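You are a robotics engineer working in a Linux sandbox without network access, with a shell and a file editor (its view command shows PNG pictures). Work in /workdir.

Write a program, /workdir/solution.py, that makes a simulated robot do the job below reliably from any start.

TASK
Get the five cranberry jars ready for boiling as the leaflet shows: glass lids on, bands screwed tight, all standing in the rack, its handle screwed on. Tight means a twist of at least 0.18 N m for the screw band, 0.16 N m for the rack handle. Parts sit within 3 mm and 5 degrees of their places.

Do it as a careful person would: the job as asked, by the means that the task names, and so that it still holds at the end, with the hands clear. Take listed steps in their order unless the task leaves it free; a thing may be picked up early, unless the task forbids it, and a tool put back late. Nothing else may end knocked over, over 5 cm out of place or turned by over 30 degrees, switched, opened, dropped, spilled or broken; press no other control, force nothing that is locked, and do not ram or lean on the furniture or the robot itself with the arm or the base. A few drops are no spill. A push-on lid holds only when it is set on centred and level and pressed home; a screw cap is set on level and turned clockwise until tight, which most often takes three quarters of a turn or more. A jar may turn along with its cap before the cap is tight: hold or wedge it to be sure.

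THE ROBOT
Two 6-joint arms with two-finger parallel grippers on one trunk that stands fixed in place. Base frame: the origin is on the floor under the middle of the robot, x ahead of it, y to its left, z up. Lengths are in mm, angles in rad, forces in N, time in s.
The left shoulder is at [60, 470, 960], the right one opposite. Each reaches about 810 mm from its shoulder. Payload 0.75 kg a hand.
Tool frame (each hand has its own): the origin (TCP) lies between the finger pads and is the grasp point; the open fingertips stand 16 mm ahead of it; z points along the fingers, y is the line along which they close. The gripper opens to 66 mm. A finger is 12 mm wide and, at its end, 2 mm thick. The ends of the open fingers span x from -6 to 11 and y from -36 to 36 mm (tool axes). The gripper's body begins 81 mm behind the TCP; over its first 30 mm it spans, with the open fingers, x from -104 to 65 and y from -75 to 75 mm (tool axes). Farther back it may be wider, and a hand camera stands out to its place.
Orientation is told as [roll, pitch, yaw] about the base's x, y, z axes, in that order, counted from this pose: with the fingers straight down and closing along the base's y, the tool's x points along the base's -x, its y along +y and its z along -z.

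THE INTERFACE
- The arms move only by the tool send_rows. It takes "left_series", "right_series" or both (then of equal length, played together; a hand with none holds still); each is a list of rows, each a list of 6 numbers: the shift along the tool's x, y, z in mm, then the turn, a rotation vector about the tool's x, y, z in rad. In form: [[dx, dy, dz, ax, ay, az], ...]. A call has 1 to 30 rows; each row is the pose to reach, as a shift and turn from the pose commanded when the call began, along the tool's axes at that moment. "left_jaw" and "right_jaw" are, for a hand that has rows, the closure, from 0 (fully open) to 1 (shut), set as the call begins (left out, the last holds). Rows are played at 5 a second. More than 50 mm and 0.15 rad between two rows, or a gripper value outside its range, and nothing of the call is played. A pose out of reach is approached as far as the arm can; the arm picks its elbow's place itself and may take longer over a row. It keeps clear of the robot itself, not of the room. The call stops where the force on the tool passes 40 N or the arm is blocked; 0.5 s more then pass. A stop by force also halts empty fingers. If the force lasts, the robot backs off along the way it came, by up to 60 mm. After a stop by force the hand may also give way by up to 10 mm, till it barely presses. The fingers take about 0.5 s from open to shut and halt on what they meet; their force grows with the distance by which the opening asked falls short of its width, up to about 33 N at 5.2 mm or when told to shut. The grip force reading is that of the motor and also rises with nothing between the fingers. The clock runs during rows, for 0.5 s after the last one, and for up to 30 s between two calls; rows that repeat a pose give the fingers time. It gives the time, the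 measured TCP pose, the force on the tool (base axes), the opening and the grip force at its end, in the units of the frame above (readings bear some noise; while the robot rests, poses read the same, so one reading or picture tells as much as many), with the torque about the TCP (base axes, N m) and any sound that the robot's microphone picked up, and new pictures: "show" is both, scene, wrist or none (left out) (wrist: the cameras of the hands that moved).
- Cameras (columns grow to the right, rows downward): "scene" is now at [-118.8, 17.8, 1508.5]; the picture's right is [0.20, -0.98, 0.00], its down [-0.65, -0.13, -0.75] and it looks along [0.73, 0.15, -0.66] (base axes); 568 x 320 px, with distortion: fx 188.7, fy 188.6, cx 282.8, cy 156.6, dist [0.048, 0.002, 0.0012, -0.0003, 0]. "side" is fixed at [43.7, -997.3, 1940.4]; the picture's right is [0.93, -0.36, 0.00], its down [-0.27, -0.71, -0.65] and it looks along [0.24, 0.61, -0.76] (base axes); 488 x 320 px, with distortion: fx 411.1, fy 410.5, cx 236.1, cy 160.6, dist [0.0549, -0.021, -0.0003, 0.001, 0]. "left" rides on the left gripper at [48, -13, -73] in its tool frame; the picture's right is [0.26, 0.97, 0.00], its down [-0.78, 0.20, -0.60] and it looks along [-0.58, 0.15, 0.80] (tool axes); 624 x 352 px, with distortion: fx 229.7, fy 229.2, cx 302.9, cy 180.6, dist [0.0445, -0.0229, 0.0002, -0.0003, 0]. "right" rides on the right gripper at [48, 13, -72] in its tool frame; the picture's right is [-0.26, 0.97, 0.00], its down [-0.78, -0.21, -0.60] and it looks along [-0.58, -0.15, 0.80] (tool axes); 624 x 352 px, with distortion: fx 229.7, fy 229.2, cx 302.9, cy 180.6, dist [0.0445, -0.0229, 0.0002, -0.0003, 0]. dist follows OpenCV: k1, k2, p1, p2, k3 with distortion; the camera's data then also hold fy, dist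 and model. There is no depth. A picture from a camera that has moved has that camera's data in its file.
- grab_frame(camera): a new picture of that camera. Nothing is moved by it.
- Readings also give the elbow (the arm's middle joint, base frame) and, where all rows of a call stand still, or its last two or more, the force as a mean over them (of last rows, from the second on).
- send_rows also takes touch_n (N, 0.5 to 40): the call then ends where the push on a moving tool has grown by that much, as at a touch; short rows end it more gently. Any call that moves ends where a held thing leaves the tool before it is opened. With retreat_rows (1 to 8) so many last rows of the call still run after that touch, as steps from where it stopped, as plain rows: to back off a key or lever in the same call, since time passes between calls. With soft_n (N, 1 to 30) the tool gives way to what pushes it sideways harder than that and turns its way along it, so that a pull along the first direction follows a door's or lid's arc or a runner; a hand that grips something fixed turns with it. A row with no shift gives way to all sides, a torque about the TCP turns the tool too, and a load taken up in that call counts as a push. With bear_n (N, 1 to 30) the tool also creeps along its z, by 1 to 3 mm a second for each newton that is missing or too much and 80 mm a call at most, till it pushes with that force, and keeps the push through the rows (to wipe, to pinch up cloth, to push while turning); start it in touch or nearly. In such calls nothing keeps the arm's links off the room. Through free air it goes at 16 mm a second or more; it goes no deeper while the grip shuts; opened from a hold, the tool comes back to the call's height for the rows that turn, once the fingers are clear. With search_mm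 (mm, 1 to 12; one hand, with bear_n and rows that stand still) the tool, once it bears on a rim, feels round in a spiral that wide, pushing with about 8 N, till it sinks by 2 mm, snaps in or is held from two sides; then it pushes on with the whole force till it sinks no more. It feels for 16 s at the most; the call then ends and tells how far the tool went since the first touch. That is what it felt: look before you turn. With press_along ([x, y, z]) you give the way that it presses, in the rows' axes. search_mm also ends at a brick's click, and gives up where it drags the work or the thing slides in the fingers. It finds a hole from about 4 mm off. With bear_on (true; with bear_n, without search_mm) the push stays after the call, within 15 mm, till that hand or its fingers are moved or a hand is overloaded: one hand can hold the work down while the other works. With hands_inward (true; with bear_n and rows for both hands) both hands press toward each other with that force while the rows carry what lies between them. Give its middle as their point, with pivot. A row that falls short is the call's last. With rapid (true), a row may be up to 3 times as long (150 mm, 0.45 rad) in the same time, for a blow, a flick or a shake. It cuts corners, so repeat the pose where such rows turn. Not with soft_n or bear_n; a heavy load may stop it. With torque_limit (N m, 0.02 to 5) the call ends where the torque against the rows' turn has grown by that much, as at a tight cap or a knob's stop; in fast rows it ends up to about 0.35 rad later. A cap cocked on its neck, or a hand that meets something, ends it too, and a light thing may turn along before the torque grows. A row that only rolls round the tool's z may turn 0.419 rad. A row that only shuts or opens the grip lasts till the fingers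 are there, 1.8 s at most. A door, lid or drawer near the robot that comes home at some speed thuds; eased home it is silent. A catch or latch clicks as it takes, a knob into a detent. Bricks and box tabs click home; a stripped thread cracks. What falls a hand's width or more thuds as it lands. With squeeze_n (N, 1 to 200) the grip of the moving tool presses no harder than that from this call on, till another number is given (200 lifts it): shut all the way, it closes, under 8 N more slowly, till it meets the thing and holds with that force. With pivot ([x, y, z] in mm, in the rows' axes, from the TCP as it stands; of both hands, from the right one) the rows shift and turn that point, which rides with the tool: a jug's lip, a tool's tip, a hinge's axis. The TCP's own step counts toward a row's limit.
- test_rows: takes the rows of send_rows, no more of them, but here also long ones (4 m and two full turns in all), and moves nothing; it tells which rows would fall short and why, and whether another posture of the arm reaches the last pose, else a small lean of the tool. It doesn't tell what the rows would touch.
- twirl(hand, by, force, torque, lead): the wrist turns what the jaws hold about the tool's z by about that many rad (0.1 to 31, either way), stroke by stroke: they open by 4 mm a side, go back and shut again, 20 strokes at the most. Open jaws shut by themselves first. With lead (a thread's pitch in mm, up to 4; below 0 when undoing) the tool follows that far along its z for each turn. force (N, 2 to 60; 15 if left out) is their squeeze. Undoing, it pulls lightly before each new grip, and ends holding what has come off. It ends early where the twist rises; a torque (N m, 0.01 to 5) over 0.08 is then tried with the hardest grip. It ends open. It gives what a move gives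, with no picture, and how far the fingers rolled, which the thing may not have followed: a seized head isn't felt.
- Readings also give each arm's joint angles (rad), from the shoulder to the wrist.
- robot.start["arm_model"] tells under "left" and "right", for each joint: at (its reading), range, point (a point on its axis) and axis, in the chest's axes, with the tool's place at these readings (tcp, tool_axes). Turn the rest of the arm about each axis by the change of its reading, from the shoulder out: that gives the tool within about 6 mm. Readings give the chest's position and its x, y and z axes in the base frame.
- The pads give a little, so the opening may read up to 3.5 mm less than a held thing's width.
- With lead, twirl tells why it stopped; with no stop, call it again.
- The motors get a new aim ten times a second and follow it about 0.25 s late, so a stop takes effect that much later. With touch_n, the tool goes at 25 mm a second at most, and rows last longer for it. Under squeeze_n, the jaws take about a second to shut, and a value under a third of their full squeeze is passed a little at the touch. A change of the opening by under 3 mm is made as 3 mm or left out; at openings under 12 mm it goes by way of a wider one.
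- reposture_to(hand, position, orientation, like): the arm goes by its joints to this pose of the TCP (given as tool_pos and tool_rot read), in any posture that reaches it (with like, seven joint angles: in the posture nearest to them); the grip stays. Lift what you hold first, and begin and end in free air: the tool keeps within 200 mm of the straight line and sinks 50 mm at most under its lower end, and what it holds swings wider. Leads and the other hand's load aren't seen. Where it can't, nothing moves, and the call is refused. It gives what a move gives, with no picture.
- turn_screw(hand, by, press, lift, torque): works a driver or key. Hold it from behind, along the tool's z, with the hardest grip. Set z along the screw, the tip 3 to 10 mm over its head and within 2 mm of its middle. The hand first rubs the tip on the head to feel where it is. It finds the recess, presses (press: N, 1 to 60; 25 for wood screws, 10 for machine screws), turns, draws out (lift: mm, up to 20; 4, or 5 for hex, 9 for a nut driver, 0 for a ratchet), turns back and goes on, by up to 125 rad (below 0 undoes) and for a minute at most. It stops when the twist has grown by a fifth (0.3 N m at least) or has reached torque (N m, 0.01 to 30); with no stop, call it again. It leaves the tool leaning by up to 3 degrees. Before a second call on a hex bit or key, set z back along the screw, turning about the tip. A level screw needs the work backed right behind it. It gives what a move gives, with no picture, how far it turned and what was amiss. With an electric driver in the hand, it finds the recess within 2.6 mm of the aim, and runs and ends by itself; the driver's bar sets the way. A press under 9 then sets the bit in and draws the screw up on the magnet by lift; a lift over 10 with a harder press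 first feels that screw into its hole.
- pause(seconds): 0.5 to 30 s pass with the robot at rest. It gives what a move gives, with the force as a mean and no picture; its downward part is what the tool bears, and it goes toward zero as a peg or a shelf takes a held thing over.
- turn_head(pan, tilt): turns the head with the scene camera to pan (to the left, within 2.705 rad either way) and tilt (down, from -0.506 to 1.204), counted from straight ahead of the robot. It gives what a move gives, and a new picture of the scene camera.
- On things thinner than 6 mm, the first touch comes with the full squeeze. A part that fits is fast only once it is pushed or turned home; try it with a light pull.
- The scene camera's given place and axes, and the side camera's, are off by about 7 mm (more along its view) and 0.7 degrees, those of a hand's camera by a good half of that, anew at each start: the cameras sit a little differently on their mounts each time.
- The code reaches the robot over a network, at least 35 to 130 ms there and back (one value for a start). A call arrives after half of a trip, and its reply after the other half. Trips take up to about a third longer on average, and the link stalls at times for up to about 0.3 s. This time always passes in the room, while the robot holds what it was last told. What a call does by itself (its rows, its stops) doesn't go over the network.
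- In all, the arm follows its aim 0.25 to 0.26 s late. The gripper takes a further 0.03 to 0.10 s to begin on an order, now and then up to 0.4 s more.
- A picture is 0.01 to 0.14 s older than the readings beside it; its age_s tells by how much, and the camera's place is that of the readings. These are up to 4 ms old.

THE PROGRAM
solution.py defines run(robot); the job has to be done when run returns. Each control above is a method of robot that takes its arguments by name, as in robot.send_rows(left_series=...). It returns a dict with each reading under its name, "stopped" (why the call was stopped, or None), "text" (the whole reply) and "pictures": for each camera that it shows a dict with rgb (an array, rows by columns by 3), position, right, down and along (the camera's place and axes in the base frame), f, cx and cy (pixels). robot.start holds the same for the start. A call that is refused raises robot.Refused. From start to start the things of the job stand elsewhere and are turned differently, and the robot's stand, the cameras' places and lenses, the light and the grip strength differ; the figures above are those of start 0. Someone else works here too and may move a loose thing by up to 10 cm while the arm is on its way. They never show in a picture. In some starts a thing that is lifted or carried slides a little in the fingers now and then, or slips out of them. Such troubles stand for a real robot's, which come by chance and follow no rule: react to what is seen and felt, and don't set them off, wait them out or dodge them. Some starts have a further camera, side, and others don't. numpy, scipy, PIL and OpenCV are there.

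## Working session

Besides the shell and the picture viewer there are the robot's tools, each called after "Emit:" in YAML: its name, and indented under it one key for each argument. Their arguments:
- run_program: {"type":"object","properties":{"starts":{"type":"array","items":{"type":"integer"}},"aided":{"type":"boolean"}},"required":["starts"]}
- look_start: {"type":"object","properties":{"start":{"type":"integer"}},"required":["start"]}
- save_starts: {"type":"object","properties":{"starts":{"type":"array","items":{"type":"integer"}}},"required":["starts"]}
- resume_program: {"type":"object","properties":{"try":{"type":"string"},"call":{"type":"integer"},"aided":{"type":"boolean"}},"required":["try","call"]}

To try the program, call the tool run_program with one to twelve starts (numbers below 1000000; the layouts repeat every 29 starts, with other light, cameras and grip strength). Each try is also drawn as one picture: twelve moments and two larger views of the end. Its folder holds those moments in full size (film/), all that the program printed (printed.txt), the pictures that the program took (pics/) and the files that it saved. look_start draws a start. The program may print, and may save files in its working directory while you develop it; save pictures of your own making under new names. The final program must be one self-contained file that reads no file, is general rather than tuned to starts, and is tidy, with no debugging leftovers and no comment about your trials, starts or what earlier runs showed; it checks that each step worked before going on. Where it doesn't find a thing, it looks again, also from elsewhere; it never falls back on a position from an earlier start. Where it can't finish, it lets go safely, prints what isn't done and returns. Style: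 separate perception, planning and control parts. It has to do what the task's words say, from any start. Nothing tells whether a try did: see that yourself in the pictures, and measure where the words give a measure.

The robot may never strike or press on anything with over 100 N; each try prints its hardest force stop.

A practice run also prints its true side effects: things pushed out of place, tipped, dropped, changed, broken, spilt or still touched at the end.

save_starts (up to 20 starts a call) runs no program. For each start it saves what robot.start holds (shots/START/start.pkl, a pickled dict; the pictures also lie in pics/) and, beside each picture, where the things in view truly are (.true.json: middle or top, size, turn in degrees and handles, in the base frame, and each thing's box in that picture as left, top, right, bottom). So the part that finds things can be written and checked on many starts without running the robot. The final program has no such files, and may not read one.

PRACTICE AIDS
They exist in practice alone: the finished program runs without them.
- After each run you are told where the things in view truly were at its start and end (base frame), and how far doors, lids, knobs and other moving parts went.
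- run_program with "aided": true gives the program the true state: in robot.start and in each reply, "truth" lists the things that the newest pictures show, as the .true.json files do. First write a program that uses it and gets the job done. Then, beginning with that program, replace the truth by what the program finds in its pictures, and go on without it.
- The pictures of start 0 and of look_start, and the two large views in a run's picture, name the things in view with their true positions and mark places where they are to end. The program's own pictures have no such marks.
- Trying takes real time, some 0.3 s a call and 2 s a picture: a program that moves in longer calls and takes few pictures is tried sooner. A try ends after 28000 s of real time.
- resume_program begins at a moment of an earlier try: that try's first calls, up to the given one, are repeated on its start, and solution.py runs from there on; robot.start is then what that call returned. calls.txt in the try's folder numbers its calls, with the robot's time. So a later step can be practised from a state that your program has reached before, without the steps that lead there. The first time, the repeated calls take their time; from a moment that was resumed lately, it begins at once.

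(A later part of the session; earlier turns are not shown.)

View /workdir/runs/022_start87/film.png

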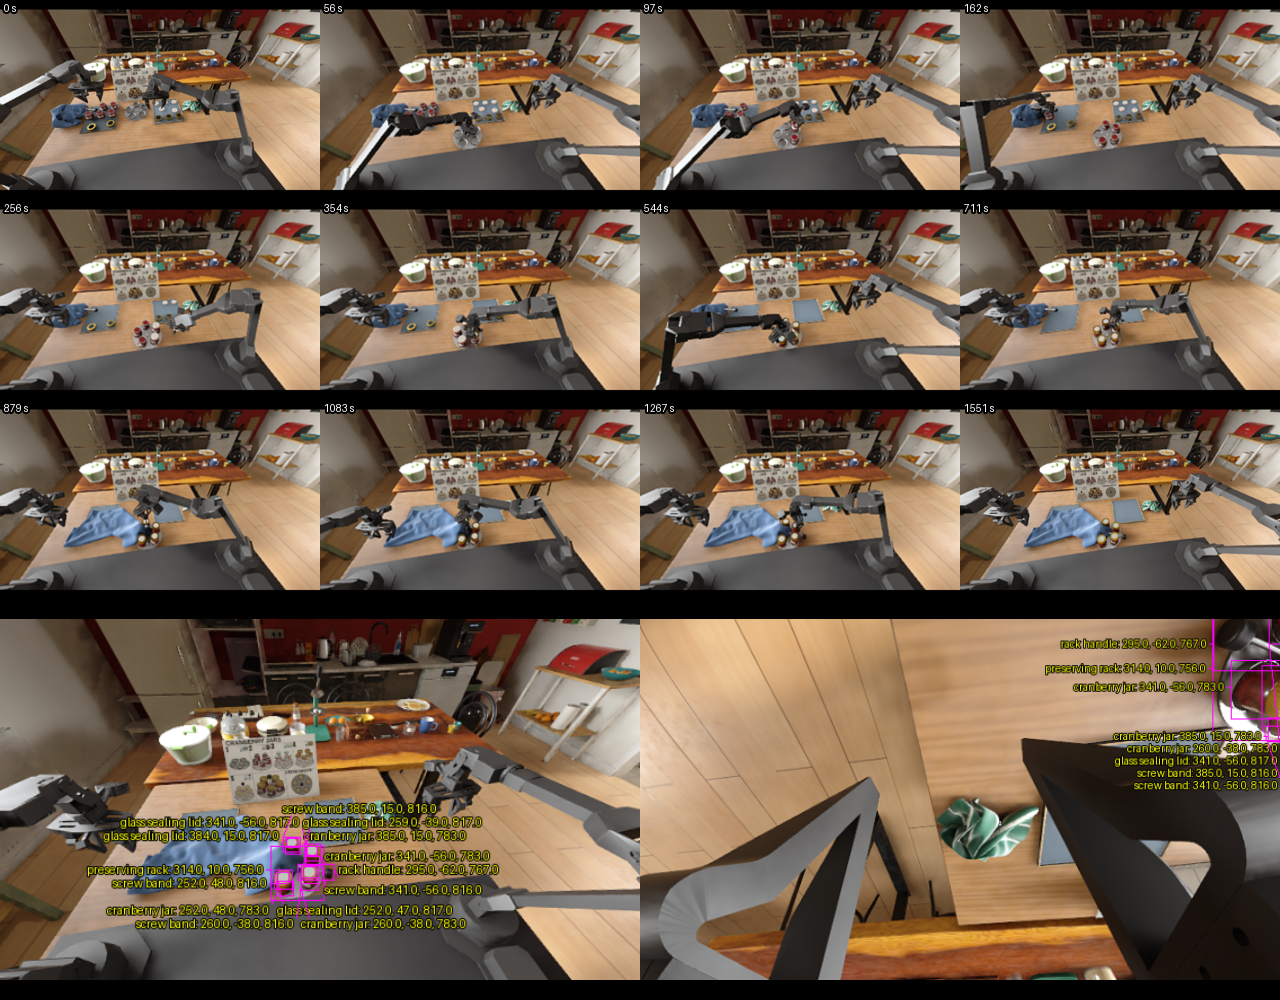

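```bash
cd /workdir; ls; ls runs 2>/dev/null | tail -20; wc -l src/*.py
```

```text
dev
pics
runs
shots
solution.py
src
start0
view
017_start22
017_start3
018_start1
019_start1
019_start12
019_start2
019_start22
020_start1
020_start12
020_start22
020_start3
021_start87
021_start91
021_start92
021_start93
021_start94
021_start95
021_start96
021_start97
022_start87
   15 src/a_head.py
  154 src/b_model.py
  302 src/c_see.py
  234 src/d_find.py
  128 src/e_world.py
  228 src/f_plan.py
  226 src/g_arm.py
  485 src/h_job.py
 1772 total
```

```bash
cd /workdir; cat src/h_job.py
```

```text
# ======================================================================================
# Control: the job
# ======================================================================================

# How far a part sinks once it is in line with its seat, the height over its seat at which it still
# counts as sunk in, and the step of the search for that line.
Fit = namedtuple("Fit", "depth margin spacing")
FITS = {JAR: Fit(17.0, 6.0, 2.5), LID: Fit(4.8, 2.2, 2.0), BAND: Fit(10.0, 4.0, 1.8), HANDLE: Fit(8.5, 4.0, 2.0)}
SEATED = spread([2.5, 2.5, 2.5], 0.04)  # how far a part that was let go may be from its seat
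STUD_TOP = 22.0
STEEPEST_HOLD = 0.25  # a part that had to be taken with more lean is set down and taken anew


class Job:
    """The leaflet's steps. Each is checked, and begun anew if it did not work."""

    def __init__(self, robot):
        state = dict(robot.start)
        self.arms = {side: Arm(robot, state, side) for side in SIDES}
        self.world = World()
        self.handle_tight = False

    def work(self):
        self.attempt(self.survey)
        self.attempt(self.draw_rack)
        while min(self.world.rack.stages) < BANDED:
            self.attempt(self.bring_part, min(self.world.rack.stages) + 1)
        for well in sorted(range(5), key=lambda well: -self.world.rack.part(well).foot[1]):
            if self.world.rack.stages[well] < TIGHT:
                self.attempt(self.tighten_band, well)
        self.attempt(self.tighten_handle, self.attempt(self.set_handle))

    def attempt(self, step, *arguments):
        reason = None
        for _ in range(10):
            try:
                if reason is not None:
                    self.free_hands()
                return step(*arguments)
            except Setback as setback:
                reason = setback
                print("Once more, as", reason)
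        raise Impasse(reason)

    def unfinished(self):
        stages = self.world.rack.stages if self.world.rack else (EMPTY,) * 5
        tasks = {FILLED: "jars to stand in the rack", COVERED: "lids to put on", BANDED: "bands to put on",
                 TIGHT: "bands to screw tight"}
        counts = {task: sum(reached < stage for reached in stages) for stage, task in tasks.items()}
        counts["handle to screw on"] = int(not self.handle_tight)
        return [f"{count} {task}" for task, count in counts.items() if count]

    # Moving about

    def way(self, arm, position, axes):
        points = hand_points(OPEN if arm.held is None else arm.width)
        if arm.held is not None:
            points = np.vstack([points, held_points(arm.held)])
        step = 34.0 if arm.held is None else 28.0
        return plan_way(arm.side, arm.joints, position, axes, points, self.world.obstacles(), step)

    def park(self, arm):
        position, axes = parking(arm.side)
        if np.linalg.norm(arm.pose[0] - position) > 40:
            arm.follow(self.way(arm, position, axes))

    def take_arm(self, side):
        """That arm, once the other one is out of its way."""
        self.park(self.arms[OTHER[side]])
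        return self.arms[side]

    def look(self, arm, position, axes):
        return arm.view_after(self.way(arm, position, axes), opening=OPEN if arm.held is None else None)

    def views_around(self, first_side):
        """Pictures of the whole table, one after the other."""
        for side in sorted(SIDES, key=lambda side: side != first_side):
            near = [view_of(side, np.array([250.0, y * OUTWARD[side], 0.0]), 230.0) for y in (330, 100)]
            for pose in lookouts(side) + near:
                yield self.look(self.take_arm(side), *pose)

    # Taking and letting go

    def take(self, arm, position, axes, grip, opening=OPEN):
        """Lower the open fingers round a thing and close them."""
        tips, start = position + axes @ FINGERTIP, arm.pose
        arm.move(position + 5 * UP, axes, step=10.0, opening=opening)
        left = arm.point(FINGERTIP)[2] - tips[2]
        for _ in range(2):
            if 1.5 < left < 11 or (left < 11 and gap(arm.point(FINGERTIP), tips) > 2.5):
                left = arm.lower(FINGERTIP, tips)
        if left < grip.slack:
            arm.grip(0.0)
            if arm.holds(grip):
                return
            arm.grip(opening)
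        arm.move(*start)
        raise Setback("the fingers did not get round the thing")

    def pick_up(self, arm, thing, position, axes, grip, opening=OPEN):
        self.take(arm, position, axes, grip, opening)
        held = thing.in_frame(*arm.pose)
        held.foot[1], held.axis = 0.0, unit(held.axis * [1, 0, 1])
        arm.held, arm.held_width = held, arm.width

    def let_go(self, arm, opening=OPEN):
        """Open the fingers, draw them back and look at what they held."""
        position, axes = arm.pose
        arm.grip(opening)
        return arm.view_after(joint_line(arm.side, arm.joints, position - STAND_OFF * axes[:, 2], axes, 12.0))

    def set_aside(self, arm):
        """Stand what the hand holds on a free spot of the table. Gives it as it then stands."""
        held, obstacles = arm.held, self.world.obstacles()
        spot = free_spot(arm.side, obstacles)
        axes = plan_setting(arm.side, held, spot, obstacles)[1] if held.axis[2] < -0.5 else fingers_down(azimuth(arm.side, spot))
        points = held_points(held)
        lowest = points[(points @ axes.T)[:, 2].argmin()]
        position = spot - axes @ held.at(held.shape.height / 2) * FLAT - (axes @ lowest)[2] * UP
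        arm.follow(self.way(arm, position + 30 * UP, axes))
        arm.move(position + 8 * UP, axes, step=7.0)
        arm.lower(lowest, position + axes @ lowest - 2.5 * UP)
        thing = held.from_frame(*arm.pose)
        self.let_go(arm)
        if thing.shape is HANDLE:
            self.world.handle = thing
        else:
            self.world.loose.append(thing)
        return thing

    def free_hands(self):
        """After a setback: set down what is held, bar the upright handle, and look at the table under the hands."""
        for arm in self.arms.values():
            if arm.held is None and arm.width < OPEN - 10 and self.world.rack is not None:
                arm.grip(OPEN)
                self.world.notice(self.look(arm, *view_of(arm.side, arm.pose[0])))
            elif arm.held is not None and not (arm.held.shape is HANDLE and arm.held.axis[2] < -0.5):
                self.set_aside(arm)

    # The rack

    def survey(self):
        views = []
        for side in reversed(SIDES):
            arm, replies = self.take_arm(side), []
            for pose in lookouts(side):
                self.look(arm, *pose)
                replies.append(dict(arm.state))
            calibrate_mount(arm.calibration, [View(arm.calibration, reply) for reply in replies])
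            views += [View(arm.calibration, reply) for reply in replies]
        self.world = World()
        self.world.survey(views)
        if self.world.rack is None:
            raise Setback("the rack was not seen")

    def look_for_rack(self, arm):
        """Look for the rack from above, and if need be from around. Gives the view that shows it."""
        for offset in (0 * X, 80 * X, 80 * Y, -80 * Y):
            view = self.look(arm, *view_of(arm.side, self.world.rack.foot + offset, 230.0))
            if self.world.follow_rack(view):
                return view
        raise Setback("the rack is not where it was")

    def draw_rack(self):
        """Draw the rack by the collar of its stud out from between the trays, and turn one well away from the robot."""
        world = self.world
        arm = self.take_arm(nearer_side(world.rack.foot))
        for _ in range(3):
            expected = world.rack.foot
            position, axes = plan_rack_grasp(arm.side, expected)
            if not world.follow_rack(self.look(arm, position - 70 * axes[:, 2], axes)):
                self.look_for_rack(arm)
            elif gap(world.rack.foot, expected) < 10:
                break
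        else:
            raise Setback("the rack does not keep its place")
        self.take(arm, *plan_rack_grasp(arm.side, world.rack.foot), GRIPS[RACK], opening=46.0)
        twist = -wrap(world.rack.yaw, 0.4 * np.pi)
        axes = fingers_down(azimuth(arm.side, world.rack.foot) + twist)
        for leg in range(3):
            reached = arm.point(FINGERTIP)
            centre = (reached + (RACK_PLACE - reached) * X, RACK_PLACE, 2 * RACK_PLACE - reached)[leg]  # the drag holds the arm back
            if arm.holds(GRIPS[RACK]):
                tips = centre * FLAT + (TABLE + GRIPS[RACK].height - 1) * UP
                arm.move(tips - axes @ FINGERTIP, axes, step=14.0, swing=0.04, touching=True)
        world.rack = replace(world.rack, foot=arm.point(FINGERTIP) * FLAT + TABLE * UP, yaw=world.rack.yaw + twist)
        arm.relax()
        self.let_go(arm, 46.0)
        self.look_for_rack(arm)
        if gap(world.rack.foot, RACK_PLACE) > 18:
            raise Setback("the rack did not follow the hand")

    # Jars, lids and bands

    def next_part(self, shape):
        """The loose part of that shape that is nearest to the rack."""
        def known():
            return [thing for thing in self.world.loose if thing.shape is shape]

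        views = (view for side in SIDES for view in self.views_around(side))
        while not known():
            view = next(views, None)
            if view is None:
                raise Impasse(f"no loose {shape.name} was found")
            self.world.notice(view)
        return min(known(), key=lambda thing: gap(thing.foot, self.world.rack.foot))

    def bring_part(self, stage):
        world = self.world
        thing = self.next_part(STAGES[stage][0])
        arm = self.take_arm(nearer_side(thing.foot))
        well = choose_well(world.rack, stage, thing, arm.side)
        self.fetch(arm, thing, world.rack.part(well, stage).foot)
        if abs(arm.held.axis[0]) > STEEPEST_HOLD:
            self.fetch(arm, self.set_aside(arm), world.rack.part(well, stage).foot)
        try:
            seat = self.insert(arm, lambda: self.aim_at_well(arm, well, stage))
            if not sits_right(world.measure_part(self.let_go(arm), well, stage, SEATED), seat):
                raise Setback(f"the {thing.shape.name} is not seen to sit right")
        except Setback:
            if not world.on_rack(arm.pose[0]) or not self.well_has_reached(arm, well, stage):
                raise
        world.advance(well, stage)

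    def well_has_reached(self, arm, well, stage):
        """Whether two more views show the part of a stage in its place. If it sits askew, it counts as loose."""
        self.free_hands()
        parts = list(self.parts_seen(arm, well, stage))
        seat = self.world.rack_for(arm.side).part(well, stage).foot
        if len(parts) == 2 and any(sits_right(part, seat) for part in parts):
            return True
        self.world.loose += parts[1:]
        return False

    def parts_seen(self, arm, well, stage):
        """The part of a stage as the views from two sides of its well show it, if they do."""
        for yaw in (0.7, -0.7):
            view = self.look(arm, *view_of(arm.side, self.world.rack.part(well).foot, 150.0, yaw))
            self.world.follow_rack(view)
            part = self.world.measure_part(view, well, stage, SEATED)
            if part is not None:
                yield part

    def fetch(self, arm, thing, seat):
        """Look at a loose part from close by, and take it if it is still there."""
        world, grasp = self.world, None
        for _ in range(4):
            before, grasp = grasp, plan_grasp(arm.side, thing, seat, world.obstacles(but=thing))
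            if grasp is None:
                raise Impasse(f"a {thing.shape.name} is out of reach")
            position, axes = grasp
            if before is not None and gap(position, before[0]) < 10 and np.abs(axes - before[1]).max() < 0.25:
                break
            view = self.look(arm, position - STAND_OFF * axes[:, 2], axes)
            seen = world.measure(view, thing)
            if seen is None:
                world.loose.remove(thing)
                world.notice(view)
                world.notice(self.look(arm, *view_of(arm.side, thing.foot)))
                raise Setback(f"the {thing.shape.name} is not where it was")
            thing.foot = seen.foot
            world.notice(view)
        self.pick_up(arm, thing, *grasp, GRIPS[thing.shape])
        world.loose.remove(thing)

    def aim_at_well(self, arm, well, stage):
        """Look at the held part and at what it is to sit on. Gives its seat, if need be from the rack's place alone."""
        world, rack_is_checked = self.world, False
        viewpoint = np.array([0.0, 0.0, 45.0] if stage == FILLED else [6.0, -58.0 * OUTWARD[arm.side], 50.0])
        for _ in range(4):
            expected = world.rack_for(arm.side).part(well, stage).foot
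            setting = plan_setting(arm.side, arm.held, expected, world.obstacles(but=well))
            if setting is None:
                raise Setback("the well is out of reach with this grasp")
            position, axes = setting
            view = self.look(arm, position - axes @ viewpoint, axes)
            arm.held = view.held = measure_held([view], arm.held)
            seat = world.measure_seat(view, well, stage)
            if seat is not None and gap(seat, expected) < 10:
                return seat
            if seat is None and rack_is_checked:
                return expected
            self.look_for_rack(arm)
            rack_is_checked = True
        raise Setback("the seat is not seen")

    def insert(self, arm, aim):
        """Lower the held part onto the seat that `aim` finds, trying round it until the part sinks in.

        Once a whole ring of places has been tried, the lowest level that the part got to counts as its seat.
        """
        (depth, margin, spacing), lowest = FITS[arm.held.shape], np.inf
        for count, offset in enumerate(probing_pattern(spacing)):
            if count % 3 == 0:
                seat = aim()
                foot, axes = arm.held.foot, upright(arm.held, arm.pose[1])
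                above = [seat + (depth + height) * UP - axes @ foot for height in (16, 7)]
                path = joint_line(arm.side, arm.joints, above[0], axes, 14.0)
                arm.follow(path + joint_line(arm.side, path[-1], above[1], axes, 5.0))
            arm.lower(foot, seat + offset + (depth - 7.5) * UP)
            for _ in range(2):
                if 1.5 < arm.point(foot)[2] - seat[2] < max(depth - 3, margin):
                    arm.lower(foot, seat + offset - 2.5 * UP)
            rest = arm.point(foot)[2] - seat[2]
            if rest < margin or (count >= 10 and rest < min(lowest + 1, margin + 3)):
                return seat
            lowest = min(lowest, rest)
            arm.hoist(foot, seat[2] + depth + 8)
        raise Setback(f"the {arm.held.shape.name} does not sink in")

    # Screwing

    def regrip(self, arm, centre, grip):
        """Open the fingers, turn the wrist back and take hold again at the centre."""
        arm.grip(min(OPEN, grip.width + 24))
        if arm.roll_left() < 3.0:
            arm.wind_back()
        if arm.point(ON_AXIS)[2] < centre[2] - 3:
            arm.hoist(ON_AXIS, centre[2] + 6)
            arm.lower(ON_AXIS, centre)
        arm.trim(ON_AXIS, centre)
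        arm.grip(0.0)
        if not arm.holds(grip):
            raise Setback("the fingers lost what they were turning")

    def screw_tight(self, arm, centre, grip, force, strokes):
        """Turn what the fingers hold until it is tight. The pressing keeps what is under it from turning along."""
        stiff = False
        for _ in range(strokes):
            if arm.roll_left() < 1.2 or arm.point(ON_AXIS)[2] < centre[2] - 4:
                self.regrip(arm, centre, grip)
            if stiff and arm.wrench(1.3 * force):
                return
            stiff = not stiff and arm.stroke(force)
        self.let_go(arm)
        raise Setback("the thread does not come tight")

    def tighten_band(self, well):
        world = self.world
        arm = self.take_arm(nearer_side(world.rack.part(well).foot))
        for _ in range(4):
            expected = world.rack.part(well).foot
            axes = wound_back(arm.side, expected)
            view = self.look(arm, expected + (GRIPS[BAND].height + STAND_OFF) * UP - axes @ FINGERTIP, axes)
            before = world.measure_part(view, well, BANDED, spread([2.5, 2.5, 2.5], 0.02))
            if before is not None and gap(before.foot, expected) < 10:
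                break
            self.look_for_rack(arm)
        else:
            raise Setback("the band is not seen on its jar")
        centre = before.foot * FLAT + (world.floor(arm.side) + STAGES[BANDED][1] + GRIPS[BAND].height) * UP
        self.take(arm, centre - axes @ ON_AXIS, axes, GRIPS[BAND])
        self.screw_tight(arm, centre, GRIPS[BAND], 15.0, 9)
        after = world.measure_part(self.let_go(arm), well, TIGHT, SEATED) or next(self.parts_seen(arm, well, TIGHT), None)
        if after is None or after.foot[2] > max(before.foot[2] - 3, world.floor(arm.side) + STAGES[TIGHT][1] + 2.3):
            raise Setback("the band is not seen to have gone down its thread")
        world.advance(well, TIGHT)

    # The handle

    def locate_handle(self):
        """The handle as it shows from above. If it is not where it was, the hands look round for it."""
        world, views = self.world, self.views_around("left")
        while True:
            if world.handle is not None:
                middle, height = world.handle.at(ROD_GRIP.height), world.handle.at(KNOB)[2] - TABLE + 130
                arm = self.take_arm(nearer_side(middle))
                if world.seek_handle([self.look(arm, *view_of(arm.side, middle, height, yaw)) for yaw in (-0.7, 0.7)]):
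                    return world.handle
            view = next(views, None)
            if view is None:
                raise Setback("the handle was not found")
            world.seek_handle([view])

    def fetch_handle(self):
        """Take the handle by its knob: directly if it stands, else by way of the other hand. Gives the arm."""
        handle = self.locate_handle()
        standing = handle.axis[2] > 0.7
        arm = self.take_arm(nearer_side(handle.at(ROD_GRIP.height)))
        plan = plan_standing_grasp if standing else plan_rod_grasp
        position, axes = plan(arm.side, handle)
        view = self.look(arm, position - STAND_OFF * axes[:, 2], axes)
        handle = fit_handle([view], handle, spread([3.0, 3.0, 1.0], 0.012, 0.0 if standing else 0.04))
        if handle is None:
            raise Setback("the handle is not where it was")
        self.pick_up(arm, handle, *plan(arm.side, handle), *((GRIPS[HANDLE], OPEN) if standing else (ROD_GRIP, 32.0)))
        self.world.handle = None
        if standing:
            arm.shift(30 * UP, step=10.0)
            return arm
        if handle.axis @ (self.world.rack.foot - handle.foot) > 0:  # the socket points away, and may stick in what lies there
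            arm.shift(50 * handle.axis + 20 * UP, step=6.0)
        arm.shift(80 * UP, step=10.0)
        return self.hand_over(arm, self.arms[OTHER[arm.side]])

    def hand_over(self, giver, taker):
        giver.follow(self.way(giver, *plan_handover(giver.side, giver.held)))
        handle = giver.held.from_frame(*giver.pose)
        position, axes = plan_knob_grasp(taker.side, handle)
        taker.follow(self.way(taker, position - 120 * axes[:, 2], axes), opening=OPEN)
        view = taker.view_after(joint_line(taker.side, taker.joints, position - 45 * axes[:, 2], axes, 16.0))
        handle = measure_offered(view, handle, handle.at(ROD_GRIP.height), giver.pose[1][:, 1])
        position, axes = plan_knob_grasp(taker.side, handle)
        taker.move(position, axes, step=8.0)
        taker.grip(0.0)
        if not taker.holds(GRIPS[HANDLE]):
            taker.grip(OPEN)
            taker.shift(-100 * axes[:, 2])
            self.park(taker)
            raise Setback("the knob was missed")
        held = handle.in_frame(*taker.pose)
        held.foot[1], held.axis = 0.0, unit(held.axis * [1, 0, 1])
        giver.grip(40.0)
        taker.held, taker.held_width = held, taker.width
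        giver.shift(-70 * giver.pose[1][:, 2], step=15.0)
        self.park(giver)
        return taker

    def aim_at_stud(self, arm):
        """Look at the held handle over the bare table and over the rack. Gives the seat of its socket."""
        world = self.world
        for _ in range(3):
            expected, views = world.rack.foot, []
            for offset in (150 * OUTWARD[arm.side] * Y - 20 * X, 0 * X):
                spot = expected * FLAT + offset + (TABLE + 100) * UP
                axes = upright(arm.held, wound_back(arm.side, spot))
                views.append(self.look(arm, spot - axes @ arm.held.foot, axes))
            arm.held = measure_held(views, arm.held)
            if not world.follow_rack(views[-1]):
                self.look_for_rack(arm)
            elif gap(world.rack.foot, expected) < 10:
                return world.rack_for(arm.side).at(STUD_TOP - FITS[HANDLE].depth)
        raise Setback("the stud is not seen")

    def set_handle(self):
        """Set the handle on the stud. It is let go only once a light pull shows that its thread has caught."""
        arm = next((arm for arm in self.arms.values() if arm.held is not None), None) or self.fetch_handle()
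        seat = self.insert(arm, lambda: self.aim_at_stud(arm))
        arm.stroke(7.0)
        height = arm.point(ON_AXIS)[2]
        arm.hoist(ON_AXIS, height + 13, touching=True)
        if arm.point(ON_AXIS)[2] > height + 3.5:
            raise Setback("the handle's thread has not caught")
        arm.relax()
        self.world.handle = Thing(HANDLE, seat)
        self.let_go(arm)
        return arm

    def tighten_handle(self, arm):
        world = self.world
        for _ in range(4):
            world.handle.foot = world.rack.foot * FLAT + world.handle.foot[2] * UP
            centre, axes = world.handle.at(GRIPS[HANDLE].height), wound_back(arm.side, world.rack.foot)
            if not world.follow_rack(self.look(arm, centre + STAND_OFF * UP - axes @ ON_AXIS, axes)):
                self.look_for_rack(arm)
            if gap(world.rack.foot, centre) < 4:
                break
        self.take(arm, centre - axes @ ON_AXIS, axes, GRIPS[HANDLE])
        self.screw_tight(arm, centre, GRIPS[HANDLE], 7.0, 12)
        self.let_go(arm)
        self.handle_tight = True

    def leave(self):
        """Set down what is still held, and take the hands clear."""
        for arm in sorted(self.arms.values(), key=lambda arm: abs(arm.pose[0][1])):
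            try:
                if arm.held is not None:
                    self.set_aside(arm)
                arm.grip(OPEN)
                self.park(arm)
            except (Setback, arm.robot.Refused) as reason:
                print(f"The {arm.side} hand could not be taken clear: {reason}")


def run(robot):
    job = Job(robot)
    try:
        job.work()
    except (Impasse, robot.Refused) as reason:
        print("Stopping, as", reason)
    job.leave()
    left = job.unfinished()
    print("Not done: " + ", ".join(left) if left else "Done: five closed jars stand in the rack, and its handle is on.")
```

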